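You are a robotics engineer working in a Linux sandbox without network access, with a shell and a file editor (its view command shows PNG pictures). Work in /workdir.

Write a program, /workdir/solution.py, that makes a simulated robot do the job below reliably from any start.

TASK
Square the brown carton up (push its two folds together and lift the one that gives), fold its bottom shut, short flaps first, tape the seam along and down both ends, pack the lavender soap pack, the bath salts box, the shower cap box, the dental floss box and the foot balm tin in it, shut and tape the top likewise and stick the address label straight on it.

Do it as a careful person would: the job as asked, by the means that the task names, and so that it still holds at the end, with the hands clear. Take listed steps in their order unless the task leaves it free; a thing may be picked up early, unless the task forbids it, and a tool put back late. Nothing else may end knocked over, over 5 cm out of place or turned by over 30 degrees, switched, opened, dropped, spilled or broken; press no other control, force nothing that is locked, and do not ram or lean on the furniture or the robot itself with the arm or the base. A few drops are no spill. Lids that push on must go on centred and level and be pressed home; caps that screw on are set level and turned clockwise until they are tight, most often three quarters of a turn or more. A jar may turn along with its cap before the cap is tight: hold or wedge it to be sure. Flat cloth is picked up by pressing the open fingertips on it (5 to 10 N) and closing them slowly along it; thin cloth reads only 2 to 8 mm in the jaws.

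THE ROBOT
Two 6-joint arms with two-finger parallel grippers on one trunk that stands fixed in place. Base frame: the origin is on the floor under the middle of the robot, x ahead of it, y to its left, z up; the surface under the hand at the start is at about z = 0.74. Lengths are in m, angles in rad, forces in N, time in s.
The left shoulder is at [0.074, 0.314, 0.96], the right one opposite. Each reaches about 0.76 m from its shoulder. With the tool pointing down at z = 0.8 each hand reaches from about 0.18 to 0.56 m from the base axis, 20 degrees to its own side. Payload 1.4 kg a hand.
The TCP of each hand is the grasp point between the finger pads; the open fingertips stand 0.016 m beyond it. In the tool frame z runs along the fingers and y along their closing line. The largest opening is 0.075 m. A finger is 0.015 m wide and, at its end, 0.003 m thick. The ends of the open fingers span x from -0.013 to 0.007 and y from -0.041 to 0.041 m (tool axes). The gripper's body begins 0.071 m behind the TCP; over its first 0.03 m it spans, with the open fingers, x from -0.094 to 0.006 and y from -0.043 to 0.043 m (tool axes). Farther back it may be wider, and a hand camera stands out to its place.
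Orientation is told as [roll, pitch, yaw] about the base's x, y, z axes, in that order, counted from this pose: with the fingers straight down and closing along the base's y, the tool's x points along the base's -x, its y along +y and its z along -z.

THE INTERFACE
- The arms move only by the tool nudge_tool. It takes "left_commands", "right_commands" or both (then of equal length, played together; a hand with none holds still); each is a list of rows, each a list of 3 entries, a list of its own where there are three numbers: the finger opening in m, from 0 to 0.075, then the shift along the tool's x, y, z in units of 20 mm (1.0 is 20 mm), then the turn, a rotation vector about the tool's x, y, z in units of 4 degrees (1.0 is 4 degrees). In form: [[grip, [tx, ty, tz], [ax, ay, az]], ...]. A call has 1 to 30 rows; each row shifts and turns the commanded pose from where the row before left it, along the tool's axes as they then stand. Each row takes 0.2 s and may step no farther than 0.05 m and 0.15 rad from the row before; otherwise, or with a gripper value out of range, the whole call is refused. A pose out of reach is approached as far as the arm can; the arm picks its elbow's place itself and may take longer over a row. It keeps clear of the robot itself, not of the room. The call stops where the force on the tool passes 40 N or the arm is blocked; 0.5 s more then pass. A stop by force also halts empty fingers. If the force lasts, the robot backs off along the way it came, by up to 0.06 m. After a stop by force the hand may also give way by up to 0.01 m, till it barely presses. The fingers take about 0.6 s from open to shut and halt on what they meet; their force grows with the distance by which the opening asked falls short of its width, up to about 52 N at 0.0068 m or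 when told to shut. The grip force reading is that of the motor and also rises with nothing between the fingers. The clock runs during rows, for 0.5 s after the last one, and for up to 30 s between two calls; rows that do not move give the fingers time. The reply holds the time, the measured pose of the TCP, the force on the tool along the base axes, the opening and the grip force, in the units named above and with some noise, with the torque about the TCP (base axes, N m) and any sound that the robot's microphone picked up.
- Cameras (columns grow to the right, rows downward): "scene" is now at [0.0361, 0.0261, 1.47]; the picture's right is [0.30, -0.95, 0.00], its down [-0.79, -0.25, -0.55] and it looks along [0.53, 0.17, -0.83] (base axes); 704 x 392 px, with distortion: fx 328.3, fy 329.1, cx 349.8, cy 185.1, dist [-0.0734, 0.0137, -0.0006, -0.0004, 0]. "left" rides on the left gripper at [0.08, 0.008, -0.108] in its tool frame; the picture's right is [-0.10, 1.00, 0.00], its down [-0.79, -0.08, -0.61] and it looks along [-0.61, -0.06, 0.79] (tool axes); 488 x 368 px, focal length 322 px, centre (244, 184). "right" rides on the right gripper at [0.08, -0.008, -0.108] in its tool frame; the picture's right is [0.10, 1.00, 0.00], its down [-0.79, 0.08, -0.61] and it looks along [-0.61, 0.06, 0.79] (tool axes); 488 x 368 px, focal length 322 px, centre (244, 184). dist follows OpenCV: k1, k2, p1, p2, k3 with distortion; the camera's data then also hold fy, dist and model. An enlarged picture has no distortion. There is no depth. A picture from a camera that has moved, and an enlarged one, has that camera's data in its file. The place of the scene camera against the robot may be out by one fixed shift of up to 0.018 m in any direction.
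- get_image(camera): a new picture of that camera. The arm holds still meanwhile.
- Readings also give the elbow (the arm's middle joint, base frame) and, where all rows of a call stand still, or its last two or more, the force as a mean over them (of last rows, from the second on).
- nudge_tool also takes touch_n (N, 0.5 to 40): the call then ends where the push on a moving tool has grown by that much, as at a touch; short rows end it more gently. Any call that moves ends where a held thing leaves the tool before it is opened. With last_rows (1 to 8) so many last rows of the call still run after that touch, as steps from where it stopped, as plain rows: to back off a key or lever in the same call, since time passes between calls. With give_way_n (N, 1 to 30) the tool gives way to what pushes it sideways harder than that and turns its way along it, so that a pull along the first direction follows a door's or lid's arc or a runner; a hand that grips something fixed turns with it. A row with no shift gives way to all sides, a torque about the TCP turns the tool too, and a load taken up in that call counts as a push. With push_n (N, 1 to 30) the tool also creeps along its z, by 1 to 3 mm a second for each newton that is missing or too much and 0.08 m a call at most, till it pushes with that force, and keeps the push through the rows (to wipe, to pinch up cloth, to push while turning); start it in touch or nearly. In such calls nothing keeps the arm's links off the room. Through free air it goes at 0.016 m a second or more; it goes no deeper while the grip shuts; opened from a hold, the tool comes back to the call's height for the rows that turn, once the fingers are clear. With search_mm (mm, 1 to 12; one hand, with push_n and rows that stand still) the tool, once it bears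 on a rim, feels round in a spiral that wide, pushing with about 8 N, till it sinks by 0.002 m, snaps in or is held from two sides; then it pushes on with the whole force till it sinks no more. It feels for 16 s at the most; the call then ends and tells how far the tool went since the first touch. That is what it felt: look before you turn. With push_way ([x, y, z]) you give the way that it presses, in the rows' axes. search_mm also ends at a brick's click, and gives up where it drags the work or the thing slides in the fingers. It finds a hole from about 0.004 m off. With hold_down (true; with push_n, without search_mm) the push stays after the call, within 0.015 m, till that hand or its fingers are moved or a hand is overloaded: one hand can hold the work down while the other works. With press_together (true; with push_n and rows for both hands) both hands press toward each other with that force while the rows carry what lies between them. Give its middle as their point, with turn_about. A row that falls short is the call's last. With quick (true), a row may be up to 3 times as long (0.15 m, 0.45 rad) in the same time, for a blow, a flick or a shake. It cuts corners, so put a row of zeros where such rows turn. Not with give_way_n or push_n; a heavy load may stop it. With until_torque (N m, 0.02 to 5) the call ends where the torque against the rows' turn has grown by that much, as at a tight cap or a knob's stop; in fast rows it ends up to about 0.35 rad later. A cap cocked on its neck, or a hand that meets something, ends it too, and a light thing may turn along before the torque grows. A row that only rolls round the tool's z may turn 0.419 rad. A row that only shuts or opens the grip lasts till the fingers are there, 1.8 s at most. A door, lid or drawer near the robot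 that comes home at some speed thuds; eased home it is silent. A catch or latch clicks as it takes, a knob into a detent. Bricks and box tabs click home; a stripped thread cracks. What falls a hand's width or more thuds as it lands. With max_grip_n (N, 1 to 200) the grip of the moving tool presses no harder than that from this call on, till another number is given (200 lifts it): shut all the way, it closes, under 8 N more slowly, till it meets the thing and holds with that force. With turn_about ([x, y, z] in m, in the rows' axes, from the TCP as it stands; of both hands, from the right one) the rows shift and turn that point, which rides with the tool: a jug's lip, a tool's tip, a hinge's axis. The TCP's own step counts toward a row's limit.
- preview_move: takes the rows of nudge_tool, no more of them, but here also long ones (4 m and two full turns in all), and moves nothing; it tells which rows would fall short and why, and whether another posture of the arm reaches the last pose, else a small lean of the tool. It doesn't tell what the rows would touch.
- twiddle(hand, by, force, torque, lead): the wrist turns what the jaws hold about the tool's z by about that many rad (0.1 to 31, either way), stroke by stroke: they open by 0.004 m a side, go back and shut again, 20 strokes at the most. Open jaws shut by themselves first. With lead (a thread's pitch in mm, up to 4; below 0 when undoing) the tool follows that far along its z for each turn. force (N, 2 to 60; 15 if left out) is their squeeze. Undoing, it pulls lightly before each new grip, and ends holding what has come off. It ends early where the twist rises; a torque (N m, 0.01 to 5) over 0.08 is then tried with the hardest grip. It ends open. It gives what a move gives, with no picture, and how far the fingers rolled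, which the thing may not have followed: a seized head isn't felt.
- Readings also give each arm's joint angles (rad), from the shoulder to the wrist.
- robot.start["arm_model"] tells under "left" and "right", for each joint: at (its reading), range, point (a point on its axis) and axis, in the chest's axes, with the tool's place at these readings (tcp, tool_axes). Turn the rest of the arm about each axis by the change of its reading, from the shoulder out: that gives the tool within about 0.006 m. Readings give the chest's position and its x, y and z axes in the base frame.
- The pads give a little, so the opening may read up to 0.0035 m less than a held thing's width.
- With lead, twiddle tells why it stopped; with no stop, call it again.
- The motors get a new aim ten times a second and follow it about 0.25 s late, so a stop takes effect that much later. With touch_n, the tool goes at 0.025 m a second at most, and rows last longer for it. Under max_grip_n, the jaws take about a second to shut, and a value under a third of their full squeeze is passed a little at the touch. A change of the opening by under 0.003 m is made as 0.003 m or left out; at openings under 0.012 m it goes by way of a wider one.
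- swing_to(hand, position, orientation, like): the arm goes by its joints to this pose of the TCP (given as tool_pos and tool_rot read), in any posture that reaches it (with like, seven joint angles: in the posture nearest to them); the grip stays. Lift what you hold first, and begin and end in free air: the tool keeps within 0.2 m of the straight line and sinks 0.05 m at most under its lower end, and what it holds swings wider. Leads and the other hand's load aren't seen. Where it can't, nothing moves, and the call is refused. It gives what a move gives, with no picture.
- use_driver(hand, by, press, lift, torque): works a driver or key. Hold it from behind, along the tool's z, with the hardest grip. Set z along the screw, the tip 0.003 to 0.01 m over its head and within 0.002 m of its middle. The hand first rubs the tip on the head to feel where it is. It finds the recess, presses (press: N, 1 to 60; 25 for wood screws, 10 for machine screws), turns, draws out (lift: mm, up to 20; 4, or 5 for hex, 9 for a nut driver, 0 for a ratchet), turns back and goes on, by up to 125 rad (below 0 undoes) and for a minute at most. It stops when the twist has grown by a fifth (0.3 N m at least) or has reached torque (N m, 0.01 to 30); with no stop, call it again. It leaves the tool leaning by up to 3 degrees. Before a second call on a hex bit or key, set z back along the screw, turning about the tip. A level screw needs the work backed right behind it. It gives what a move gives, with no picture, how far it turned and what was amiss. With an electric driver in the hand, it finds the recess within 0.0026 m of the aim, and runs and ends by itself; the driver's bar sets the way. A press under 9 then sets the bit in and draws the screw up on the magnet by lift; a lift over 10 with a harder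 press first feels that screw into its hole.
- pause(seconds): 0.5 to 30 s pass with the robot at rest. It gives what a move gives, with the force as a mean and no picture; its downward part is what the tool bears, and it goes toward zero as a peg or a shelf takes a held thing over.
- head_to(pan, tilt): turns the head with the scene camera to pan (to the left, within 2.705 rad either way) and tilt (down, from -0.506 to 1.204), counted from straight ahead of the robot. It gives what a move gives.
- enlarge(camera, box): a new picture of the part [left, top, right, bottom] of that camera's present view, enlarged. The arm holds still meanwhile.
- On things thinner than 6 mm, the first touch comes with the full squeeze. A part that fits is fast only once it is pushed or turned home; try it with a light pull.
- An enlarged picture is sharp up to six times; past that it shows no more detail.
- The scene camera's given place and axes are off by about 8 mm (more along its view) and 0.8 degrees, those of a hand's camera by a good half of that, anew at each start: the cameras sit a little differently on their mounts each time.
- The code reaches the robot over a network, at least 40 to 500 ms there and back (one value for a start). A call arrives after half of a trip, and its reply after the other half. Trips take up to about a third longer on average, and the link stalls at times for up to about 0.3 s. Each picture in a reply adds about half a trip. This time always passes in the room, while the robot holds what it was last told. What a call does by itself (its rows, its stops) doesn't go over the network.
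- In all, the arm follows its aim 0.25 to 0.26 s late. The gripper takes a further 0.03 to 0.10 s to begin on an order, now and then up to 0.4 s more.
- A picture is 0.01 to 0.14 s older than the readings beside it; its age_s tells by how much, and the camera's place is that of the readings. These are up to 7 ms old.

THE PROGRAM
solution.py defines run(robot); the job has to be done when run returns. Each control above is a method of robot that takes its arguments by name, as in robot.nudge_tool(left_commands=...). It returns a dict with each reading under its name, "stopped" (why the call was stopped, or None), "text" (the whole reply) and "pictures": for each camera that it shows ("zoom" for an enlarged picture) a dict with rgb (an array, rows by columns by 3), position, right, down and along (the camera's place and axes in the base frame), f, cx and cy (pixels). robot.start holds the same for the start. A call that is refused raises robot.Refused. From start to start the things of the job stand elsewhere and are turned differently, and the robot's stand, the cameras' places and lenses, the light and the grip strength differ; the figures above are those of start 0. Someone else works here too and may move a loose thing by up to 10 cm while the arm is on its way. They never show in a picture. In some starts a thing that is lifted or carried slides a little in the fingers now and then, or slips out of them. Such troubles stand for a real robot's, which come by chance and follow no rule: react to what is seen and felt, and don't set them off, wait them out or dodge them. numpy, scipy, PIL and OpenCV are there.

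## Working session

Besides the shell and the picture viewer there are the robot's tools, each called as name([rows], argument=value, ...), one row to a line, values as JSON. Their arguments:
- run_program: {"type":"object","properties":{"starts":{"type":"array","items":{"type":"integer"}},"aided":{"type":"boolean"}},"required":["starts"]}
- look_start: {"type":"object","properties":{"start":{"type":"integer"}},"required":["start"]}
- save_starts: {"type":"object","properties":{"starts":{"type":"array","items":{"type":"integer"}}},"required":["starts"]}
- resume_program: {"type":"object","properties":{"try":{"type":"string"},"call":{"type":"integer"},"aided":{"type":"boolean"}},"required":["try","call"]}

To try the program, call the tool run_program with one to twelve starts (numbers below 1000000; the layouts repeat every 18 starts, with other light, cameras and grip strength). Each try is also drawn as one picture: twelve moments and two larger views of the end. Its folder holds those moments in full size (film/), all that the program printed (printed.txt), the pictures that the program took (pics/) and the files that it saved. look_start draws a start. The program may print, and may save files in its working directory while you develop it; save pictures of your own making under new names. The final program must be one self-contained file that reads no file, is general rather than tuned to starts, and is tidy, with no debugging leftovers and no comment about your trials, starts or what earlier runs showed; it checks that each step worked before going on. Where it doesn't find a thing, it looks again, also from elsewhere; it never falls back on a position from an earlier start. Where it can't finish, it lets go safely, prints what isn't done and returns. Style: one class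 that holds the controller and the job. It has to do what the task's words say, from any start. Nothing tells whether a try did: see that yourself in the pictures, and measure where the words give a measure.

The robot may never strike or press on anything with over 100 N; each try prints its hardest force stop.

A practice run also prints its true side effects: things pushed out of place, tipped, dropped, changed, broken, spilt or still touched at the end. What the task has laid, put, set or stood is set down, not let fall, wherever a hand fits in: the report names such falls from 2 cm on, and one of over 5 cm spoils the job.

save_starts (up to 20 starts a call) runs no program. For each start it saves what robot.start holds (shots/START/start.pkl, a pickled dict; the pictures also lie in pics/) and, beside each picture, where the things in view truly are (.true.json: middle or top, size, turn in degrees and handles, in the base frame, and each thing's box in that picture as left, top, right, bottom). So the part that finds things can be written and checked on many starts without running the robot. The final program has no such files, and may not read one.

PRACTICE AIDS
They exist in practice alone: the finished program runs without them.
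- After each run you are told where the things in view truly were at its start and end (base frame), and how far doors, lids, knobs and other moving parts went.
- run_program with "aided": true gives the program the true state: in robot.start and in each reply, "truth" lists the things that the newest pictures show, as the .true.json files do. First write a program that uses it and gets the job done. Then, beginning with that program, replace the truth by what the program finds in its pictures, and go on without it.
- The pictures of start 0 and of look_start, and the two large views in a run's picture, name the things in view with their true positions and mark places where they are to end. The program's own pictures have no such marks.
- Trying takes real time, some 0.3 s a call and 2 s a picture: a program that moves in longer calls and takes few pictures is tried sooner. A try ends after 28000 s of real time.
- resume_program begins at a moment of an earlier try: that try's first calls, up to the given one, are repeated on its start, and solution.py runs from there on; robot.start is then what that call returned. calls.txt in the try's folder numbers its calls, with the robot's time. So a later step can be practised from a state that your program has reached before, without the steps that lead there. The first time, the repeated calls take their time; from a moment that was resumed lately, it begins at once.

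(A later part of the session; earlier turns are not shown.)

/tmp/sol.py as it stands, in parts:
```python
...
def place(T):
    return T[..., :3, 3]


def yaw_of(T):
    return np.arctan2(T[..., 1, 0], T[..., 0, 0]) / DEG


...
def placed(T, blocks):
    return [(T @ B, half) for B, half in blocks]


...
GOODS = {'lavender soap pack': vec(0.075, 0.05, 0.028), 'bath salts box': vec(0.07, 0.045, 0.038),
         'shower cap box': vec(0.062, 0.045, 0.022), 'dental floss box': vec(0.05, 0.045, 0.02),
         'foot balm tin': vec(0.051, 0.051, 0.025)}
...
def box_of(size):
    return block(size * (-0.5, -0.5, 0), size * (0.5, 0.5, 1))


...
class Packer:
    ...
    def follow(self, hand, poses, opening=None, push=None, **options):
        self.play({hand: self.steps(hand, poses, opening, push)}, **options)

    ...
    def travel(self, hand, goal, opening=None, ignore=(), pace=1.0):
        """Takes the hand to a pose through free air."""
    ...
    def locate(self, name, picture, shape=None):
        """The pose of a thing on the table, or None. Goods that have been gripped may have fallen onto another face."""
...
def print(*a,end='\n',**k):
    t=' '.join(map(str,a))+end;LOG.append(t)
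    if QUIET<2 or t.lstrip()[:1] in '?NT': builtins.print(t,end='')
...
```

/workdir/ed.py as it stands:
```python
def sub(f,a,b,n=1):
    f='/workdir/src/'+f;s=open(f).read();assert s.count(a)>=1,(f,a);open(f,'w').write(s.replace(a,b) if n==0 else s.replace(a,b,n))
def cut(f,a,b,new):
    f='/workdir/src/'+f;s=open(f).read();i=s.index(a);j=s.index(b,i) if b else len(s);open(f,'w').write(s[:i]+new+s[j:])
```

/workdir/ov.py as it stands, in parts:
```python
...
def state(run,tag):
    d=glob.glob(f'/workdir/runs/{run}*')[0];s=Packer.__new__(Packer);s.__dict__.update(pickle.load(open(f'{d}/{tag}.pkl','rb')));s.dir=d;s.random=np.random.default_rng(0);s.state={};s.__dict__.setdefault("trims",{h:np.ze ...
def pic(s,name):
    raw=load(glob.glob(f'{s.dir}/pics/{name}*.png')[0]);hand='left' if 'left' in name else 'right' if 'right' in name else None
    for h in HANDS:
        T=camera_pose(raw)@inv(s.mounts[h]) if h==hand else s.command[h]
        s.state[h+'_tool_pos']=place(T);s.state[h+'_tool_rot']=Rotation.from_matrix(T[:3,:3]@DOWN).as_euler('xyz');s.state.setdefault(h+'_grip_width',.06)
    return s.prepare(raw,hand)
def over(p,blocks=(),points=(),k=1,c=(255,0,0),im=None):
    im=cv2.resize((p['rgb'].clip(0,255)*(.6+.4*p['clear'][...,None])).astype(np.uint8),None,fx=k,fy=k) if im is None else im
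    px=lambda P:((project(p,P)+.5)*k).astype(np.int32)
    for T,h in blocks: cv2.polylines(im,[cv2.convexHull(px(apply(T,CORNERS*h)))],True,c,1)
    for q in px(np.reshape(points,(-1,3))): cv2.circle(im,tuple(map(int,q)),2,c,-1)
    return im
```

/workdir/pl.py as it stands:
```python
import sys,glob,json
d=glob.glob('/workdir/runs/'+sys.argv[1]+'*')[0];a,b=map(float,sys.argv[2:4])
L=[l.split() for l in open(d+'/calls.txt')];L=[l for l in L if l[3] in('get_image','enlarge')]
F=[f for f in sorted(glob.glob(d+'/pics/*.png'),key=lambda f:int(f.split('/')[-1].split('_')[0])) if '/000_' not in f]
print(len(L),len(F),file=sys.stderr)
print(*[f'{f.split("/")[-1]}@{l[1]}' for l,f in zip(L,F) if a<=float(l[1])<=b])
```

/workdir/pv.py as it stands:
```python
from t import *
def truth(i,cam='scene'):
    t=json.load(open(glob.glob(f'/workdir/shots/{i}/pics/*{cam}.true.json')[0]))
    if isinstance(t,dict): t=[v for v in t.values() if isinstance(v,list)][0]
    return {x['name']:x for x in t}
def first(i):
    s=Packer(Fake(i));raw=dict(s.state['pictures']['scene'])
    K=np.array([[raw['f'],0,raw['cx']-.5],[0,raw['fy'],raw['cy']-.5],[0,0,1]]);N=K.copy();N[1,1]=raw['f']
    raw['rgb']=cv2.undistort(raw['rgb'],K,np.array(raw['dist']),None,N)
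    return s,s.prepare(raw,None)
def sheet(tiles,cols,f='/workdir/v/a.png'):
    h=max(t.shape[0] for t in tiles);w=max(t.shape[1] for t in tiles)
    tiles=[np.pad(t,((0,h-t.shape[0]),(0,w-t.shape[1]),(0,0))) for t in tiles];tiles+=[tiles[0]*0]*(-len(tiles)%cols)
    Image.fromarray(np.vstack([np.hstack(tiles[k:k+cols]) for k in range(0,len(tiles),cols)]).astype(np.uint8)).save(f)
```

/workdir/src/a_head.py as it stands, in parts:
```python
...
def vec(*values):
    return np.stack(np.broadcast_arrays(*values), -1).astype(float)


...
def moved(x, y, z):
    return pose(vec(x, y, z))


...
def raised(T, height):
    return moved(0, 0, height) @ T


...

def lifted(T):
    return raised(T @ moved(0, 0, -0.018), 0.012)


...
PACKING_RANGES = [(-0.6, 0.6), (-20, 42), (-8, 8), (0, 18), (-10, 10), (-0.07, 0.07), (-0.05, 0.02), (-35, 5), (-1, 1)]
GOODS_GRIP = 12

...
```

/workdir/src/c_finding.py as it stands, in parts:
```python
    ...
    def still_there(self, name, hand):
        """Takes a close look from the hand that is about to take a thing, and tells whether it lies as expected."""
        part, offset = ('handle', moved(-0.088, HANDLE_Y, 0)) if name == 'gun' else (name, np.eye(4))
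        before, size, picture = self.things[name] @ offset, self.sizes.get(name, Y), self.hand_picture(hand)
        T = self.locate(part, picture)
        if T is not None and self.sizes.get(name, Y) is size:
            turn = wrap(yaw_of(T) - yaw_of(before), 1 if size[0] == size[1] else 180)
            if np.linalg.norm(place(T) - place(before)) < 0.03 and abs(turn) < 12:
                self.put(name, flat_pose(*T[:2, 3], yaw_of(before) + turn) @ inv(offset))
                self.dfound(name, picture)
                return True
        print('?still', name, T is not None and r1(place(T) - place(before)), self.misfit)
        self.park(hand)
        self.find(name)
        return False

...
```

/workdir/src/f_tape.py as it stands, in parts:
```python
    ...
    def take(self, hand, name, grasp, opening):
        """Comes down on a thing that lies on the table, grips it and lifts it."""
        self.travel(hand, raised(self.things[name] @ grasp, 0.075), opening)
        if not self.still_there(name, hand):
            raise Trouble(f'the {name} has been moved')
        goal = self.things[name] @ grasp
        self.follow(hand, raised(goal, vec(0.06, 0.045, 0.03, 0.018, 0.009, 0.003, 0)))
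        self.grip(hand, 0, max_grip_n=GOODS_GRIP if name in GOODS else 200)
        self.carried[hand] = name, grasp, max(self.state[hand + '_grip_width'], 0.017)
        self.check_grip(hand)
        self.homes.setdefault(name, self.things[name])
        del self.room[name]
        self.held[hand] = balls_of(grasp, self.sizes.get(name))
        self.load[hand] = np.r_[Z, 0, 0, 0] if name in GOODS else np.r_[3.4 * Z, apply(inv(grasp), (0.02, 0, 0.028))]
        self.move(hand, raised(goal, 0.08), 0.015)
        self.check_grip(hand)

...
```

```bash
cd /workdir && python3 pl.py 102_start2 802 850; python3 pl.py 102_start15 0 3000 | tr ' ' '\n' | tail -32 | tr '\n' ' '; grep -n "^# " runs/102_start15/log.txt; sed -n 330,345p runs/102_start15/log.txt | cut -c1-200
```

```text
446_zoom.png@803.1 448_left.png@808.8 451_zoom.png@812.5 452_zoom.png@812.7 455_zoom.png@815.2 456_zoom.png@816.1 458_left.png@821.8 461_zoom.png@825.5 462_zoom.png@825.7 465_zoom.png@828.2 466_zoom.png@829.1 468_left.png@834.8 471_zoom.png@838.5 472_zoom.png@838.8 475_zoom.png@841.3 476_zoom.png@842.1 479_left.png@847.8
449_left.png@778.6 450_zoom.png@779.3 453_zoom.png@782.9 459_zoom.png@792.5 461_right.png@801.8 470_zoom.png@817.3 471_zoom.png@818.1 474_left.png@824.6 485_zoom.png@841.1 487_left.png@847.9 492_left.png@858.4 502_zoom.png@874.9 503_zoom.png@875.7 505_zoom.png@876.9 507_left.png@883.2 510_zoom.png@887.2 511_zoom.png@887.4 514_zoom.png@889.6 515_zoom.png@890.4 517_left.png@896.8 520_zoom.png@900.9 521_zoom.png@901.0 524_zoom.png@903.3 525_zoom.png@904.1 527_left.png@910.4 531_zoom.png@914.5 532_zoom.png@914.6 535_zoom.png@916.7 536_zoom.png@917.5 538_left.png@923.9 541_zoom.png@928.0 542_zoom.png@928.1 2:# 0 finding the things t=0 cpu=0
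15:# 1 laying the tape gun ready t=69 cpu=5
21:# 2 squaring the carton up t=90 cpu=6
48:# 3 folding the short flaps of the bottom t=179 cpu=11
76:# 4 folding the front flap of the bottom t=252 cpu=20
101:# 5 folding the back flap of the bottom t=311 cpu=30
126:# 6 taping the bottom t=373 cpu=42
154:# 7 turning the carton over t=542 cpu=60
180:# 8 packing the lavender soap pack t=611 cpu=69
208:# 9 packing the bath salts box t=669 cpu=72
226:# 10 packing the shower cap box t=706 cpu=75
335:# 11 packing the dental floss box t=876 cpu=106
!survey [468, -28, 792] [-127, 93] [-1, -8, 2, -5, 90, 90, 90, 90] [100] front [404, 15, 792]
!ripple -1(254) -7(230) 0(194) -7(186)
seen l[-229,-442,208]F[0,0,0]w55.0 r[447,55,208]F[0,0,-1]w23.5 C[401,3,792]y52t90 LTF=-8.1 
!in None 621 [71, 37, 22] ([89, 45, 10], -134.0, 0)

# 11 packing the dental floss box t=876 cpu=106
!here [0.206] [10]
found dental s [602, 469, -86] [-7, 16, 1] 18
!pack dental floss box [180.     0.23  32.44  -0.59  10.57  10.     0.01  -0.04   2.28  -0.16] [-53]
!shift dental floss box [133, 0, 41] [  0.41   0.49 -34.51] [20]
?still dental floss box [-21, 11, 0] 0.020377172006321474
found dental s [602, 469, -86] [-7, 16, 1] 18
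? step 11 the dental floss box has been moved pack:2360 shift:2330 take:2027
!survey [468, -28, 792] [-126, 93] [-3, -8, 2, -5, 90, 90, 90, 90] [100] front [405, 15, 792]
!ripple -1(249) -9(209) 0(209) -7(153)
!survey [468, -28, 792] [-127, 93] [-1, -8, 1, -5, 90, 90, 90, 90] [100] front [404, 15, 792]98 98
114 114
```

```bash
cd /workdir && cat > t1.py <<'E'
from ov import *
ims=[]
for run,names in (('102_start2',['446_zoom','448_left']),('102_start15',['505_zoom','507_left'])):
    s=state(run,'s11')
    for n in names:
        p=pic(s,n);T=s.locate('dental floss box',p)
        print(run,n,np.round(place(T),3),yaw_of(T),s.misfit,p['rgb'].shape)
        im=over(p,placed(T,[box_of(GOODS['dental floss box'])]))
        ims.append(cv2.resize(im,(488,368)))
cv2.imwrite('v/a.png',np.vstack([np.hstack(ims[:2]),np.hstack(ims[2:])])[...,::-1])
E
python3 t1.py
```

```text
102_start2 446_zoom [0.42  0.348 0.74 ] -89.00000000000001 0.01861588666503779 (390, 704, 3)
102_start2 448_left [0.413 0.349 0.74 ] -1.0 0.02169737790423467 (368, 488, 3)
102_start15 505_zoom [0.602 0.469 0.74 ] -86.0 0.01837488360510828 (390, 704, 3)
102_start15 507_left [0.582 0.477 0.74 ] -177.0 0.020799400662332424 (368, 488, 3)
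```

View /workdir/v/a.png

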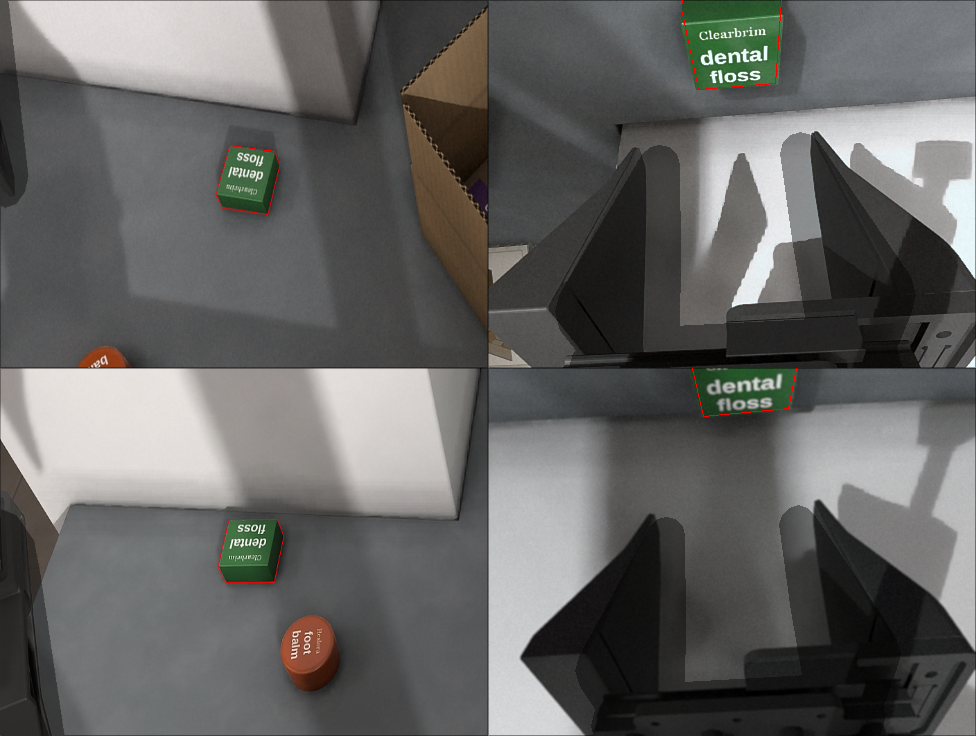

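```bash
cd /workdir && sed -n 338,372p src/a_head.py; cat src/d_square.py
```

```text
    keys = [vec(*key) for key in keys]
    keys = [key[None] if key.ndim == 1 else key for key in keys]
    keys = np.broadcast_arrays(*keys)
    parts = [a + (b - a) * np.arange(1, n + 1)[:, None] / n for a, b, n in zip(keys, keys[1:], counts) if n]
    return np.moveaxis(np.concatenate(parts, -2), -1, 0)


def rest_after(peak):
    """The angle that a flap keeps after it was bent to a peak."""
    return 0.68 * peak - 9.5


def flap_grip(along, depth, side, skew):
    """The tool in a flap's frame, with the fingertips so deep over its edge. side's sign puts the camera."""
    return moved(along, 0, FLAP - depth) @ leaning(90 + 90 * np.sign(side), skew)


# How far the hand may lean along a flap before its body meets the flap's edge.
SKEWS = (-26, 63)
# The grips by which the carton can be dragged: a hand, a long wall, and the place, side and skew on its flap.
DRAGGERS = [(hand, wall) for hand in HANDS for wall in (FRONT, BACK)]
DRAG_GRIPS = vec(*np.meshgrid(np.linspace(-0.08, 0.08, 7), (-1, 1), np.linspace(*SKEWS, 8))).reshape(-1, 3)


def placed(T, blocks):
    return [(T @ B, half) for B, half in blocks]


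# Tape gun, lying on its side: x along the handle toward the head, z up from the table.
ROLL, ROLL_RADIUS = vec(0.036, 0.008, 0.031), 0.054
ROLLER, ROLLER_RADIUS = vec(0.1415, -0.0505, 0.031), 0.012
HANDLE_Y, HANDLE_WIDTH = -0.0178, 0.022
GUN_BLOCKS = [block((-.1535, -.029, 0), (-.03, -.007, .047)), block((-.018, -.046, 0), (.09, .062, .058)),
              block((.09, -.0625, 0), (.1535, -.015, .058))]
GUN_BALLS = np.array([(x, HANDLE_Y, .029, .02) for x in (-.138, -.11, -.08, -.05)]
    # ---------------------------------------------------------------- squaring the carton up

    def panels(self):
        return [] if self.carton is None else placed(self.carton, carton_panels(self.shear, self.flaps))

    def under_hinge(self):
        """The table under the middle of the flat carton's back flap's hinge: y away from its edge, z up."""
        middle = place(self.carton @ flap_frame(FLAT, BACK, 0))
        return flat_pose(*middle[:2], yaw_of(self.carton))

    def slide(self, goal, period, top, reach):
        """Both hands press on the carton's top, within a reach of its middle, and slide it as near as can be to a goal."""
        start, (middle, half) = (*self.carton[:2, 3], yaw_of(self.carton)), self.hull()
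        foot = inv(flat_pose(*start))
        walls = placed(foot, self.panels()[:4])

        def ways(counts, x, y, turn, bow_x, bow_y, *presses):
            keys = [start, start, ((start[0] + x) / 2 + bow_x, (start[1] + y) / 2 + bow_y, start[2] + turn / 2),
                    (x, y, start[2] + turn)]
            feet = flat_pose(*glide(keys, counts))
            return feet, {hand: feet @ moved(along, across, top) @ leaning(*lean)
                          for hand, (along, across, *lean) in zip(HANDS, (presses[:5], presses[5:]))}

        def rating(x, y, turn, *choice):
            feet, poses = ways((2, 2, 2), x, y, turn, *choice)
            feet = joined(feet, feet[:, -1:])
            poses = {hand: raised(joined(way, way[:, -1:]), vec(0.04, 0, 0, 0, 0, 0, 0.04)) for hand, way in poses.items()}
            options = dict(push=-SLIDING * Z, opening=0, more=placed(feet, walls[:4 * (top > 0.05)]))
            room = np.min([self.rate('left', poses['left'], other=inverse('right', poses['right'])[0], **options),
                           self.rate('right', poses['right'], other=False, **options),
                           self.berth(feet[:, 2:-1] @ foot @ self.carton @ middle, half) + 0.01], 0)
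            miss = (np.hypot(x - goal[0], y - goal[1]) + 0.002 * np.abs(wrap(start[2] + turn - goal[2], period))
                    + 0.2 * np.hypot(*choice[:2]))
            narrow = np.maximum(1.4 * reach[0] - np.abs(choice[2] - choice[7]), 0)
            return np.minimum(room, 0.012) - (0.05 * miss + 0.05 * narrow + 2e-5 * (choice[5] + choice[10]))[:, 0]

        press = [(-reach[0], reach[0]), (-reach[1], reach[1]), (-180, 180), (0, 35), (-180, 180)]
        near = vec(*goal[:2], wrap(goal[2] - start[2], period), 0, 0)[:, None] + np.outer((0.08, 0.1, 25, 0.08, 0.08), (-1, 1))
        choice, rate = self.search(rating, list(near) + press * 2, 0.005)
        print('!slide', np.round(choice, 2), r1([rate]))
        self.demand(rate + 0.01, 'slide the carton')
        feet, poses = ways((1, 9, 9), *choice)
        for hand in HANDS:
            self.travel(hand, raised(poses[hand][0], 0.04), 0)
        self.play({hand: self.steps(hand, raised(poses[hand][0], vec(0.025, 0.012, 0.004, 0))) for hand in HANDS})
        pushes = {hand: SLIDING * (0.3 * unit(np.diff(place(way), axis=0, prepend=place(way[:1]) + Z)) - Z)
                  for hand, way in poses.items()}
        self.play({hand: self.steps(hand, joined(way, way[-1], way[-1]), push=np.r_[pushes[hand], [-SLIDING * Z] * 2])
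                   for hand, way in poses.items()})
        self.play({hand: self.steps(hand, raised(poses[hand][-1], vec(0, 0.015, 0.04))) for hand in HANDS})
        self.carton = feet[-1] @ foot @ self.carton

    def find_flat(self):
        self.park(*HANDS)
        self.things['carton'] = self.carton
        self.find('carton')
        self.survey([self.scene_picture(place(self.carton), 0.24)])

    def raise_flap(self):
        """Pinches the back flap between a fingertip at its hinge and one at its edge, and bends it up."""
        def contact(side, opening):
            return vec(0.003, -np.sign(side) * opening / 2, TIP)

        def pinch(along, side, skew, roll, opening=0.071):
            rolled = self.under_hinge() @ moved(0, 0, 0.008) @ spun(-X, roll) @ moved(along, -0.0052, 0.0036 - 0.04 * along)
            tool = spun(X, 7) @ leaning(90 + 90 * np.sign(side), skew)
            return rolled @ tool @ pose(Z * TIP - contact(side, opening))

        def rating(along, side, skew, roll):
            room = self.rate('right', pinch(along, side, skew, roll * vec(0, 0.5, 1)), push=-20 * Z, opening=OPEN)
            return np.minimum(room, 0.006) * 1e4 + roll[:, 0] - 0.1 * np.abs(skew[:, 0] - 15)

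        (along, side, skew, roll), rate = self.search(rating, [(-0.01, 0.055), (-1, 1), (0, 30), (25, 60)])
        print('!pinch', r1([along]), r1([side, skew, roll, rate], 1))
        press = np.r_[-20 * Z, contact(side, 0.071)]
        self.travel('right', raised(pinch(along, side, skew, 0, OPEN), 0.025), OPEN)
        self.glance('right')
        for _ in range(5):
            start = pinch(along, side, skew, 0, OPEN)
            self.follow('right', raised(start, vec(0.018, 0.011, 0.006, 0.003, 0.001, 0)), OPEN)
            self.move('right', start, push=np.r_[-20 * Z, contact(side, OPEN)])
            self.follow('right', [pinch(along, side, skew, 0)] * 3, 0.056, press, max_grip_n=12)
            width = self.state['right_grip_width']
            self.rep('pinch',0);self.hand_picture('right')
            if 0.0645 < width < 0.0735:
                break
            self.follow('right', raised(start, vec(0, 0, 0.01, 0.02)), OPEN)
            self.carton = pose((0.069 - width if width > 0.059 else -0.009) * self.under_hinge()[:3, 1]) @ self.carton
        else:
            raise Trouble('the fingers do not find the edge of the flap')
        self.play({'right': [step for angle in np.r_[np.linspace(3, roll, int(roll / 3)), [roll] * 10] for step in
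                             self.steps('right', [pinch(along, side, skew, angle)],
                                        push=np.r_[press, -self.under_hinge()[:3, 0] * angle / 150])]})
        self.rep('roll',0)
        self.move('right', self.aimed('right'), opening=OPEN, max_grip_n=200)
        self.move('right', raised(pinch(along, side, skew, 0.6 * roll, OPEN), 0.035))
        self.park('right')
        self.flaps = np.array([[0, 0, -rest_after(roll - 3), 0], [0] * 4])
        if not self.read_flaps(self.confirm(), 13)[BACK]:
            raise Trouble('the back flap has not come up')
        self.flaps *= np.arange(4) == BACK

    def scoop(self, along, side, skew, lean):
        """The tool at the raised back flap for a given opening, and the depth to which it takes the flap."""
        rest = -self.flaps[UPPER, BACK] * DEG
        edge = vec(-FLAP * np.cos(rest) - 0.002, 0.0087 + FLAP * np.sin(rest))
        lowest = 0.0105 + 0.008 * np.abs(np.sin(skew * DEG))
        depth = np.minimum((edge[1] - lowest) / np.cos(lean * DEG), 0.03)
        frame = self.under_hinge() @ moved(-along, *edge) @ spun(X, lean)

        def tool(opening, short=0.0, above=0.0):
            return frame @ moved(0, opening / 2 - short, above - depth) @ leaning(90 + 90 * np.sign(side), skew)

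        return tool, depth

    def holds(self, values, grips):
        """The carton's frame and the hands' poses for values of (x, y, yaw, tilt, lift, shear, front, back flap)."""
        carton, shear = standing(*values[:5]), values[5]
        return carton, {hand: carton @ flap_frame(shear, wall, values[6 + wall // 2]) @ grips[hand]
                        for hand, wall in (('left', FRONT), ('right', BACK))}

    def plan_squaring(self):
        """Chooses the two grips and the way of the carton from lying flat to standing, bent well past square."""
        lying_at = [*place(self.carton)[:2], yaw_of(self.carton), 0, 0, FLAT, 0]

        def layout(along, side, skew, lean, left_along, left_side, left_skew, x, y, yaw, tilt, peak, turn, more, splay,
                   end_x, end_y, back):
            tool, depth = self.scoop(along, side, skew, lean)
            grips = {'right': flap_grip(along, depth, -side, skew),
                     'left': flap_grip(left_along, 0.026, left_side, left_skew)}
            keys = [lying_at + [lean - 90], lying_at + [-peak], lying_at + [-rest_after(peak)],
                    [x, y, yaw, tilt, 0, FLAT, 0, -rest_after(peak)],
                    [(2 * x + end_x) / 3, (2 * y + end_y) / 3, yaw + turn, 90, 0.015, 50, -splay, -splay],
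                    [end_x, end_y, yaw + turn + more, 90, 0.015, OVERBEND, -splay, -splay],
                    [end_x, end_y, yaw + turn + more + back, 90, 0.01, 90, -splay, -splay]]
            return tool, grips, keys

        def rating(*choice):
            tool, grips, keys = layout(*choice)
            values = glide(keys, (1, 1, 3, 2, 2, 1))
            carton, poses = self.holds(values, grips)
            flaps = placed(carton, carton_panels(values[5], [[values[6], 0, values[7], 0], [0] * 4])[4:8])
            left, right, away = poses['left'][:, 4:], inverse('right', poses['right'][:, 4:])[0], moved(0, 0, -0.05)
            return np.min([
                self.rate('right', tool(0.05, 0.009, vec(0, 0.045)), opening=0.05, other=False),
                self.rate('right', poses['right'], (), opening=0, other=False, more=flaps[:2] + flaps[3:]),
                self.rate('left', left, (), opening=0, other=right, more=[(T[:, 4:], half) for T, half in flaps[1:]]),
                self.rate('left', left[:, :1] @ away, (), opening=0.045, other=right[:, :1],
                          more=[(T[:, 4:5], half) for T, half in flaps[1:]]),
                *(inverse(hand, poses[hand][:, -1] @ away)[1] / 10 for hand in HANDS),
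                self.free_space(carton_points(carton[:, 2:], values[5][:, 2:])) - 0.01,
                self.on_table(carton_points(carton[:, -1:], 90.0)).min((-1, -2)) - 0.005], 0)

        self.opening['right'] = 0
        y, least_lean = self.carton[1, 3], max(20, 57 + self.flaps[UPPER, BACK])
        choice, rate = self.search(rating, [(-0.085, -0.02), (-1, 1), (-30, 30), (least_lean, 60),
                                            (0.045, 0.09), (-1, 1), (-25, 25), (0.3, 0.5), (y - 0.12, y + 0.12),
                                            (-150, -40), (40, 70), (70, 90), (-70, 20), (-110, 0), (0, 20),
                                            (0.32, 0.52), (-0.2, 0.1), (-30, 60)], 0.014)
        self.opening['right'] = OPEN
        print('!plan', r1(choice[[0, 4, 7, 8, 15, 16]]), r1(choice[[1, 5]] > 0, 1), r1(choice[[2, 3, 6, 9, 10, 11, 12, 13, 14, 17]], 1), r1([rate]))
        self.demand(rate, 'square the carton up')
        return layout(*choice)

    def shear_now(self, grips):
        """The shear that follows from where the two hands hold the front and the back flap."""
        front, back = (self.tool(hand) @ inv(grips[hand]) for hand in HANDS)
        across, along = place(back) - place(front), unit(front[:3, 0] - back[:3, 0])
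        return np.arctan2(np.linalg.norm(np.cross(across, along)), across @ along) / DEG

    def carry(self, values, grips, effort=0.0):
        """Both hands carry the carton through values (see holds) and shear it with an effort in N."""
        carton, poses = self.holds(values, grips)
        way = (carton @ spun(Z, values[5]))[:, :3, 1] * np.reshape(effort, (-1, 1))
        steps = {hand: [self.steps(hand, [T], push=np.r_[-SIDE[hand] * force + 0.5 * Z, 0, 0, FLAP - 0.01])[0]
                        for T, force in zip(poses[hand], way)] for hand in HANDS}
        self.carton = carton[-1]
        self.play(steps)

    def grip_seen(self, hand, wall):
        """How a hand holds an upper flap, by the carton's surveyed pose."""
        T = inv(self.carton @ flap_frame(self.shear, wall, self.flaps[UPPER, wall])) @ self.tool(hand)
        side, (along, _, height) = np.sign(T[0, 0]), apply(T, Z * TIP)
        skew = np.arctan2(-side * T[0, 2], -T[2, 2]) / DEG
        print('!grip', hand, r1([along, _, FLAP - height]), r1([side, skew], 1))
        return flap_grip(along, FLAP - height, side, skew)

    def join_in(self, grips):
        """The left hand takes the front flap of the carton that the right one holds up."""
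        def goal():
            return self.carton @ flap_frame(FLAT, FRONT, 0) @ grips['left']

        self.travel('left', goal() @ moved(0, 0, -0.065), 0.045)
        for _ in range(3):
            pictures = [self.scene_picture(place(self.carton), 0.24), self.hand_picture('left')]
            shares = self.survey(pictures, (0.01,) * 3, (4, 4, 3), 0, [[0, 0, 5, 0], [0] * 4], (30, 20, 12, 6, 3, 3))
            self.rep('tilt',0)
            if min(shares) > 0.4:
                grips['right'] = self.grip_seen('right', BACK)
                self.follow('left', goal() @ moved(0, 0, np.linspace(-0.045, 0, 7)))
                self.grip('left', 0)
                if self.has_flap('left'):
                    return
                self.grip('left', 0.045)
                self.move('left', goal() @ moved(0, 0, -0.065), 0.012)
        raise Trouble('the left hand does not get the front flap')

    def square_up(self):
        """Raises the back flap, lifts the carton by it, and opens it with both hands till it stays square."""
        self.shear, self.flaps = FLAT, np.zeros((2, 4))
        self.find_flat()
        for _ in range(2):
            x, y, _ = place(self.under_hinge())
            if not (0.35 < x < 0.49 and -0.3 < y < -0.05 and -118 < yaw_of(self.carton) < -68):
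                self.slide((0.45, -0.1, -90), 360, 0.007, (0.16, 0.04))
                self.find_flat()
        self.raise_flap()
        self.rep('up',0)
        tool, grips, keys = self.plan_squaring()
        self.travel('right', tool(0.05, 0.009, 0.045), 0.05)
        self.follow('right', tool(0.05, *glide([(0.009, 0.045), (0.009, 0), (0, 0)], (6, 3))))
        self.play({'right': [self.steps('right', [tool(opening)], opening)[0] for opening in (0.042, 0.034, 0.026)]})
        self.move('right', tool(0.018), opening=0)
        self.move('right', self.holds(glide([keys[0]] * 2, [1]), grips)[1]['right'][0], 0.008)
        self.check_flap('right')
        _, poses = self.holds(glide(keys[:3], (6, 6)), grips)
        hinge, shares = place(inv(grips['right']) @ moved(grips['right'][0, 3], 0, 0)), vec(5, 7, 9, 10, 10, 10, 8, 6, 4, 2, 1, 0)
        pushes = np.array([np.r_[-0.8 * share * Z, hinge, -0.04 * share * self.carton[:3, 0]] for share in shares])
        self.follow('right', poses['right'][:6], push=pushes[:6])
        self.robot.pause(seconds=4)
        self.rep('bent',0.24)
        self.follow('right', poses['right'][6:], push=pushes[6:])
        carton, poses = self.holds(glide(keys[2:4], [16]), grips)
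        self.follow('right', poses['right'], push=np.r_[0.5 * Z, 0, 0, 0.06])
        self.carton, self.flaps[UPPER, BACK] = carton[-1], keys[3][7]
        try:
            self.join_in(grips)
        except Trouble:
            self.park('left')
            self.follow('right', poses['right'][::-1], push=np.r_[0.5 * Z, 0, 0, 0.06])
            self.carton = lying(*keys[0][:3])
            raise
        self.carry(glide(keys[3:5], [12]), grips, np.linspace(1, 2.5, 12))
        self.carry(glide(keys[4:6], [16]), grips, np.linspace(2.5, 4.5, 16))
        self.robot.pause(seconds=10)
        self.rep(round(self.shear_now(grips)))
        down = keys[6][:4] + [-0.004] + keys[6][5:]
        self.carry(glide(keys[5:] + [down], (14, 3)), grips, np.r_[np.linspace(4, 0, 8), [0] * 9])
        self.rep(round(self.shear_now(grips)),0)
        self.play({hand: self.steps(hand, joined(*[self.aimed(hand)] * 3), 0.04) for hand in HANDS})
        self.play({hand: self.steps(hand, self.aimed(hand) @ moved(0, 0, np.linspace(-0.01, -0.05, 5))) for hand in HANDS})
        self.carton, self.shear = standing(*down[:3]), 90.0
        self.flaps[UPPER] = (-5, 0, -28, 0)
        self.look_over((3, 2, 8, 2), 8)
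```

```bash
cd /workdir && cat src/b_motion.py
```

```text
class Packer:
    """Controls the two arms and does the packing job."""

    def __init__(self, robot):
        self.robot = robot
        self.state = dict(robot.start)
        self.random = np.random.default_rng(0)
        self.room = {'robot': [PLATE, MAST], 'table': [block((-1, -2, 0), (2, 2, TABLE))]}
        self.table, self.overview, self.rolling, self.failures = None, None, None, 0
        self.things, self.homes, self.packed, self.sizes, self.weight = {}, {}, {}, dict(GOODS), 1.0
        self.carton, self.shear, self.flaps, self.stands = None, FLAT, np.zeros((2, 4)), []
        self.opening = {hand: self.state[hand + '_grip_width'] for hand in HANDS}
        self.carried, self.held, self.load = (dict.fromkeys(HANDS) for _ in range(3))
        self.errors = {'scene': np.zeros(6), 'left': np.zeros(12), 'right': np.zeros(12)}
        self.mounts = {hand: inv(self.read_pose(hand)) @ camera_pose(self.state['pictures'][hand]) for hand in HANDS}
        self.trims = {hand: np.zeros(6) for hand in HANDS}
        self.aim, self.command, self.lead = {}, {}, {hand: np.zeros(6) for hand in HANDS}
        for hand in HANDS:
            self.restart(hand)

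    # ---------------------------------------------------------------- arm control

    def read_pose(self, hand):
        axes = Rotation.from_euler('xyz', self.state[hand + '_tool_rot']).as_matrix() @ DOWN
        return pose(self.state[hand + '_tool_pos'], axes)

    def joint_error(self, hand):
        """How far the links truly stand from what the motors read: fixed offsets and the first joint's play."""
        return self.errors[hand][:6] + self.trims[hand] - vec(0.6 * self.lead[hand][0], 0, 0, 0, 0, 0)

    def trim(self, hand, errors):
        """Sets the further joint errors that hold in the present posture."""
        self.aim[hand], self.trims[hand] = self.aim[hand] + errors - self.trims[hand], errors

    def joints(self, hand):
        return inverse(hand, self.read_pose(hand))[0] + self.joint_error(hand)

    def tool(self, hand):
        return forward(hand, self.joints(hand))

    def tip(self, hand):
        return apply(self.tool(hand), Z * TIP)

    def aimed(self, hand):
        return forward(hand, self.aim[hand])

    def force(self, hand, point=Z * TIP):
        """The force on a point of the tool, from how far each joint is bent away from its command."""
        q = inverse(hand, self.read_pose(hand))[0]
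        points, axes, tcp, R = chain(hand, q)
        bent = q - inverse(hand, self.command[hand])[0] + self.lead[hand] + bend_for(hand, q, self.load[hand])
        levers = np.cross(axes, tcp + R @ point - points) / (STIFFNESS * FRICTION_LEAD)[:, None]
        return np.linalg.lstsq(levers, bent / FRICTION_LEAD, rcond=None)[0]

    def restart(self, hand):
        """Takes the measured pose as the commanded one, as the robot does after a stop."""
        self.command[hand] = self.read_pose(hand)
        self.aim[hand], self.lead[hand] = self.joints(hand), np.zeros(6)

    def synchronise(self, hand):
        """Tells the robot the commanded pose outright, since rows only add to it. The hand has to be in free air."""
        T = self.command[hand]
        angles = Rotation.from_matrix(T[:3, :3] @ DOWN).as_euler('xyz')
        self.state.update(self.robot.swing_to(hand=hand, position=place(T).tolist(), orientation=angles.tolist(),
                                              like=self.state[hand + '_joint angles']))

    def rows_for(self, hand, steps):
        """Rows for steps of (joint angles, opening, force to push with), with friction and load fed forward."""
        rows = []
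        for q, opening, push in steps:
            change = q - self.aim[hand]
            self.lead[hand] = np.clip(self.lead[hand] + 6 * change, -FRICTION_LEAD, FRICTION_LEAD)
            bend = bend_for(hand, q, push) + bend_for(hand, q, self.load[hand])
            motors = q - self.joint_error(hand) + self.lead[hand] + bend
            goal = forward(hand, np.clip(motors, Q_MIN + 0.01, Q_MAX - 0.01))
            parts = []
            for T in line(self.command[hand], goal, 0.049, 0.148):
                step = inv(self.command[hand]) @ T
                parts.append([float(np.clip(opening, 0, OPEN)), (step[:3, 3] / 0.02).tolist(),
                              (rotvec(step[:3, :3]) / (4 * DEG)).tolist()])
                self.command[hand] = T
            rows.append(parts)
            self.aim[hand], self.opening[hand] = q, opening
        return rows

    def play(self, steps, **options):
        """Plays joint steps for one hand or both together."""
        count = max(map(len, steps.values()))
        parts = {hand: self.rows_for(hand, s + s[-1:] * (count - len(s))) for hand, s in steps.items()}
        self.dcheck()
        rows = {hand: [] for hand in steps}
        for k in range(count):
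            longest = max(len(parts[hand][k]) for hand in steps)
            for hand in steps:
                part = parts[hand][k]
                rows[hand] += part + [[part[-1][0], [0, 0, 0], [0, 0, 0]]] * (longest - len(part))
        for first in range(0, max(map(len, rows.values())), 30):
            commands = {hand + '_commands': r[first:first + 30] for hand, r in rows.items()}
            self.state.update(self.robot.nudge_tool(**commands, **options))
            self.dwatch()
            if self.state['stopped']:
                for hand in HANDS:
                    self.restart(hand)
                raise Trouble(f"the arm was stopped: {self.state['stopped']}")

    def steps(self, hand, poses, opening=None, push=None):
        q, margin = inverse(hand, np.array(poses))
        if margin.min() < -0.15:
            raise Trouble(f'the {hand} hand cannot reach that far')
        pushes = push if np.ndim(push) == 2 else [push] * len(q)
        return [(one, self.opening[hand] if opening is None else opening, push) for one, push in zip(q, pushes)]

    def follow(self, hand, poses, opening=None, push=None, **options):
        self.play({hand: self.steps(hand, poses, opening, push)}, **options)

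    def grip(self, hand, opening, **options):
        self.follow(hand, [self.aimed(hand)] * 2, opening, **options)

    def move(self, hand, goal, step=0.02, opening=None, push=None, **options):
        """Moves one hand in a straight line."""
        self.follow(hand, line(self.aimed(hand), goal, step), opening, push, **options)

    # ---------------------------------------------------------------- way finding

    def clearance(self, hand, q, ignore=(), opening=None, other=True, more=(), held=None):
        """Least distance of the arm at joint angles (..., 6) from the room, from more blocks and from the other arm."""
        centres, radii = arm_balls(hand, q, self.opening[hand] if opening is None else opening,
                                   self.held[hand] if held is None else held)
        centres, least = centres.astype(np.float32), np.full(centres.shape[:-2], 1.0)
        if 'tips' in ignore:
            centres, radii = np.delete(centres, FINGERTIPS, -2), np.delete(radii, FINGERTIPS)
        for name, blocks in {**self.room, 'more': more}.items():
            first = 4 if name == 'robot' else 0
            for obstacle in () if name in ignore else blocks:
                least = np.minimum(least, (block_distance(obstacle, centres[..., first:, :]) - radii[first:]).min(-1))
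        guards = apply(forward(hand, q - self.errors[hand][:6]), GUARDS[:, :3])
        for obstacle in GUARDED:
            least = np.minimum(least, (block_distance(obstacle, guards) - GUARDS[:, 3]).min(-1))
        least = np.minimum(least, ball_gap(centres[..., 14:, :], radii[14:], centres[..., :8, :], radii[:8]) + 0.01)
        if other is not False:
            mate = OTHER[hand]
            theirs = arm_balls(mate, self.aim[mate] if other is True else other, self.opening[mate], self.held[mate])
            least = np.minimum(least, ball_gap(centres, radii, *theirs) - 0.01)
        return least

    def rate(self, hand, ways, ignore=('tips',), push=None, **options):
        """How much room each of some ways (..., poses, 4, 4) leaves: to obstacles, and to joint limits (a tenth)."""
        q, margin = inverse(hand, ways)
        room = np.minimum(margin / 10, self.clearance(hand, q, ignore, **options))
        if push is not None:
            q = q + bend_for(hand, q, push)
            limits = np.minimum(q - Q_MIN, Q_MAX - q).min(-1) / 10
            options.update(more=(), held=np.empty((0, 4)))
            room = np.minimum(np.minimum(room, limits), self.clearance(hand, q, set(self.room) - {'robot'}, **options))
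        return room.min(-1)

    def free_space(self, points, ignore=()):
        """How far points (..., poses, n, 3) stay from the things on the table."""
        return np.min([block_distance(obstacle, points).min((-1, -2)) for name, blocks in self.room.items()
                       for obstacle in blocks if name != 'table' and name not in ignore], 0)

    def search(self, rating, ranges, enough=-np.inf):
        """The numbers within their ranges that rate best, and that rate. It tries anew while that is not enough.

        Clouds of random trials move toward their best members and shrink; the worse half is dropped now and then.
        """
        low, high = np.array(ranges, float).T
        best, best_rate = None, -np.inf

        def rated(trials):
            nonlocal best, best_rate
            numbers = low + trials.reshape(-1, len(low)) * (high - low)
            rates = rating(*numbers.T[..., None])
            if rates.max() > best_rate:
                best, best_rate = numbers[rates.argmax()], rates.max()
            return rates.reshape(trials.shape[:-1])

        for _ in range(3):
            trials = self.random.random((3, 192, len(low)))
            middles = np.vstack(trials)[np.argsort(-np.concatenate([rated(part) for part in trials]))[:12], None]
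            spreads = np.full(middles.shape, 0.18)
            for k in range(6 + len(low)):
                size = 192 // len(middles)
                trials = np.clip(middles + spreads * self.random.normal(size=(len(middles), size, len(low))), 0, 1)
                rates = rated(trials)
                elite = np.take_along_axis(trials, np.argsort(-rates)[:, :size // 5, None], 1)
                weights = np.log((size // 5 + 0.5) / np.arange(1, size // 5 + 1))[None]
                weights /= weights.sum()
                spreads = np.sqrt(0.6 * spreads ** 2 + 0.4 * weights @ (elite - middles) ** 2)
                middles = weights @ elite
                if (k + 1) % (2 + len(low) // 6) == 0:
                    kept = np.argsort(-rates.max(1))[:max(len(middles) // 2, 1)]
                    middles, spreads = middles[kept], spreads[kept]
            if best_rate >= enough:
                break
        return best, best_rate

    def demand(self, rate, purpose):
        if rate < -0.006:
            raise Trouble(f'there is no room to {purpose}')

    def plan(self, hand, goal, ignore=(), gap=0.025):
        """A way through joint space that keeps clear of everything (two trees grown toward each other)."""
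        start = self.aim[hand]
        ends = np.array([start, goal])
        end_gaps = np.minimum(self.clearance(hand, ends, ignore), gap) - 0.002
        weights = vec(1, 1, 0.8, 0.5, 0.4, 0.3)

        def free(a, b):
            count = int(np.abs((b - a) * weights).max() / 0.02) + 2
            q = np.linspace(a, b, count)
            away = np.abs((q[:, None] - ends) * weights).max(-1)
            needed = np.minimum((end_gaps + 0.08 * away).min(-1), gap)
            return all((self.clearance(hand, q[i::3], ignore) >= needed[i::3]).all() for i in range(min(3, count)))

        if free(start, goal):
            return [start, goal]
        trees = [([start], [None]), ([goal], [None])]
        low = np.maximum(ends.min(0) - 0.9, Q_MIN + vec(.1, .1, .5, .1, .1, .1))
        high = np.minimum(ends.max(0) + 0.9, Q_MAX - 0.1)

        def nearest(tree, q):
            return int(np.linalg.norm((np.array(tree[0]) - q) * weights, axis=1).argmin())

        def branch(tree, i):
            return [] if i is None else branch(tree, tree[1][i]) + [tree[0][i]]

        for attempt in range(1500):
            tree, mate = trees[attempt % 2], trees[1 - attempt % 2]
            wish = self.random.uniform(low, high)
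            i = nearest(tree, wish)
            reach = wish - tree[0][i]
            new = tree[0][i] + reach * min(1, self.random.uniform(0.05, 0.4) / np.linalg.norm(reach * weights))
            if not free(tree[0][i], new):
                continue
            tree[0].append(new)
            tree[1].append(i)
            j = nearest(mate, new)
            if free(new, mate[0][j]):
                way = branch(tree, len(tree[0]) - 1) + branch(mate, j)[::-1]
                way = way[::-1] if attempt % 2 else way
                for _ in range(25):
                    if len(way) > 2:
                        a, b = sorted(self.random.choice(len(way) - 1, 2, replace=False))
                        p, q = (way[k] + (way[k + 1] - way[k]) * self.random.random() for k in (a, b))
                        if free(p, q):
                            way = way[:a + 1] + [p, q] + way[b + 1:]
                return way
        if gap < 0.005:
            raise Trouble(f'there is no free way for the {hand} arm')
        return self.plan(hand, goal, ignore, gap / 2)

    def travel(self, hand, goal, opening=None, ignore=(), pace=1.0):
        """Takes the hand to a pose through free air."""
        q, margin = inverse(hand, goal)
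        if margin < 0:
            raise Trouble(f'the {hand} hand cannot reach that far')
        opening = self.opening[hand] if opening is None else opening
        self.trim(hand, np.zeros(6))
        for _ in range(3):
            self.opening[hand] = max(opening, self.opening[hand])
            self.room['carton'] = self.panels()
            try:
                way = self.plan(hand, q, ignore)
            finally:
                del self.room['carton']
            fine = np.vstack([np.linspace(a, b, 40) for a, b in zip(way, way[1:])])
            _, _, tcp, R = chain(hand, fine)
            rows = np.r_[0, np.cumsum(np.maximum(np.linalg.norm(np.diff(tcp, axis=0), axis=1) / 0.04,
                                                 np.linalg.norm(np.diff(R, axis=0), axis=(1, 2)) / 0.18))] / pace
            marks = rows[-1] - np.r_[np.linspace(rows[-1], 1, int(rows[-1]) + 1)[1:], 0.4, 0.1, 0]
            path = np.column_stack([np.interp(marks, rows, column) for column in fine.T])
            self.play({hand: [(one, opening, None) for one in path]})
            miss = np.abs((self.joints(hand) - q) / FRICTION_LEAD).max()
            print('~', r1((self.joints(hand) - q) / FRICTION_LEAD, 1), end='') if miss > 2.5 else 0
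            if miss < 9:
                if miss > 3.5:
                    with suppress(self.robot.Refused):
                        self.synchronise(hand)
                    print('~~', r1((self.joints(hand) - q) / FRICTION_LEAD, 1), end='')
                return
            print('?desync', hand, r1(self.joints(hand) - q))
            self.restart(hand)
            self.synchronise(hand)
        raise Trouble(f'the {hand} arm does not follow its command')
```

```bash
cd /workdir && python3 - <<'E'
from ed import *
sub('a_head.py','''def lifted(T):
    return raised(T @ moved(0, 0, -0.018), 0.012)''','''def lifted(T, times=1):
    """A tool pose drawn back along the fingers and upward."""
    return raised(T @ moved(0, 0, -0.018 * times), 0.012 * times)''')
sub('f_tape.py','''        self.travel(hand, raised(self.things[name] @ grasp, 0.075), opening)
''','''        self.travel(hand, lifted(self.things[name] @ grasp, HOVER), opening)
''')
sub('f_tape.py','''        self.follow(hand, raised(goal, vec(0.06, 0.045, 0.03, 0.018, 0.009, 0.003, 0)))
''','''        self.follow(hand, lifted(goal, HOVER * vec(1, 0.8, 0.6, 0.4, 0.22, 0.1, 0.03, 0)))
''')
sub('a_head.py','GOODS_GRIP = 12','GOODS_GRIP, HOVER = 12, 2.7')
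sub('c_finding.py','''1 if size[0] == size[1] else 180)''','''1 if size[0] == size[1] else 90 if 0 < size[0] - size[1] < 0.006 else 180)''')
E
grep -n "raised(.*0.08\|raised(.*vec(0, 0.0" src/f_tape.py src/g_pack.py; grep -n "pinch\|^roll\|has not" runs/102_start14/log.txt runs/102_start17/log.txt | cut -c1-200; python3 pl.py 102_start14 90 260
```

```text
src/f_tape.py:18:        self.move(hand, raised(goal, 0.08), 0.015)
src/f_tape.py:43:        self.move(hand, raised(spot @ grasp, 0.08))
src/f_tape.py:48:        ways = joined(*(raised(T @ carrying(along, tilt), vec(0, 0.08)) for T in (self.things['gun'], spot)))
src/f_tape.py:70:            room = np.min([self.rate('right', raised(spot @ TAPING, vec(0, 0.08)), ('tips', 'gun'), opening=0.06, other=False),
src/f_tape.py:91:        presses, holds = raised(press, vec(0, 0.08)), joined(hold, lifted(hold))
src/f_tape.py:153:            self.travel('left', raised(self.taping_poses(self.carton, *left)[1], 0.08), OPEN)
src/g_pack.py:59:        return self.rate('left', raised(thing @ grasp, vec(0, 0.04, 0.08)), ('table', name), opening=opening, other=False,
runs/102_start14/log.txt:24:!pinch [55] [0, 16, 44, 104]
runs/102_start14/log.txt:27:pinch l[-617,250,122]F[0,-1,0]w75.1 r[130,-5,98]F[0,16,-4]w65.9 C[430,-109,746]y-84t2 
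runs/102_start14/log.txt:28:roll l[-617,250,122]F[0,-1,0]w75.1 r[131,18,83]F[0,15,-2]w56.2 C[431,-109,746]y-84t2 
runs/102_start14/log.txt:31:? step 2 the back flap has not come up square_up:1573 raise_flap:1456
runs/102_start14/log.txt:34:!pinch [53] [0, 15, 44, 104]
runs/102_start14/log.txt:37:pinch l[-617,250,121]F[0,-1,0]w75.1 r[128,-4,99]F[-1,18,-3]w65.9 C[430,-110,746]y-84t2 
runs/102_start14/log.txt:38:roll l[-617,250,121]F[0,-1,0]w75.1 r[129,18,85]F[0,14,-2]w55.9 C[430,-110,746]y-84t2 
runs/102_start14/log.txt:41:? step 2 the back flap has not come up square_up:1573 raise_flap:1456
runs/102_start14/log.txt:44:!pinch [54] [-1, 15, 44, 104]
runs/102_start14/log.txt:47:pinch l[-617,250,121]F[0,-1,0]w75.1 r[129,-4,98]F[0,17,-4]w67.7 C[428,-110,746]y-84t2 
runs/102_start14/log.txt:48:roll l[-617,250,121]F[0,-1,0]w75.1 r[130,17,81]F[0,15,-2]w54.8 C[428,-110,746]y-84t2 
runs/102_start14/log.txt:51:? step 2 the back flap has not come up square_up:1573 raise_flap:1456
runs/102_start14/log.txt:54:!pinch [55] [0, 15, 44, 104]
runs/102_start14/log.txt:57:pinch l[-616,250,129]F[0,-1,0]w75.1 r[130,-4,99]F[0,17,-3]w66.2 C[429,-111,746]y-85t2 
runs/102_start14/log.txt:58:roll l[-617,250,129]F[0,-1,0]w75.1 r[131,18,84]F[0,15,-2]w56.6 C[429,-111,746]y-85t2 
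runs/102_start14/log.txt:61:? step 2 the back flap has not come up square_up:1573 raise_flap:1456
runs/102_start17/log.txt:30:!pinch [47] [-1, 30, 52, 94]
runs/102_start17/log.txt:33:pinch l[-572,252,137]F[0,-1,0]w0.0 r[124,-1,95]F[0,18,-4]w67.0 C[370,-77,746]y-91t2 
runs/102_start17/log.txt:34:roll l[-572,251,137]F[0,-1,0]w0.0 r[124,24,76]F[0,15,-2]w56.2 C[370,-77,746]y-91t2 
runs/102_start17/log.txt:38:? step 2 the back flap has not come up square_up:1573 raise_flap:1456
runs/102_start17/log.txt:47:!pinch [55] [-1, 29, 51, 110]
runs/102_start17/log.txt:50:pinch l[-571,254,135]F[0,0,0]w0.0 r[132,-1,96]F[0,17,-3]w67.0 C[372,-74,746]y-90t2 
runs/102_start17/log.txt:51:roll l[-571,254,135]F[0,-1,0]w0.0 r[133,30,75]F[0,18,-4]w66.2 BBF=-50.1 C[373,-74,746]y-90t2 
runs/102_start17/log.txt:65:!pinch [-2] [1, 0, 53, 111]
runs/102_start17/log.txt:68:pinch l[-570,252,137]F[0,-1,0]w0.0 r[71,-2,96]F[0,19,-3]w66.2 BBF=-11.4 C[375,-74,746]y-91t2 
runs/102_start17/log.txt:69:roll l[-570,252,137]F[0,-2,0]w0.0 r[71,30,77]F[0,17,-2]w66.2 BBF=-62.9 C[375,-74,746]y-91t2 
071_zoom.png@91.2 073_zoom.png@92.5 074_zoom.png@92.7 076_right.png@96.0 081_right.png@100.5 089_zoom.png@112.3 090_zoom.png@112.6 093_zoom.png@115.0 094_zoom.png@115.2 097_right.png@118.5 101_right.png@123.1 108_zoom.png@134.7 109_zoom.png@135.0 113_zoom.png@137.1 114_zoom.png@137.3 116_right.png@140.6 121_right.png@145.2 128_zoom.png@156.7 129_zoom.png@157.0 132_zoom.png@159.1 133_zoom.png@159.3 136_right.png@162.6 140_right.png@167.1 147_zoom.png@178.6 148_zoom.png@178.947 47
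```

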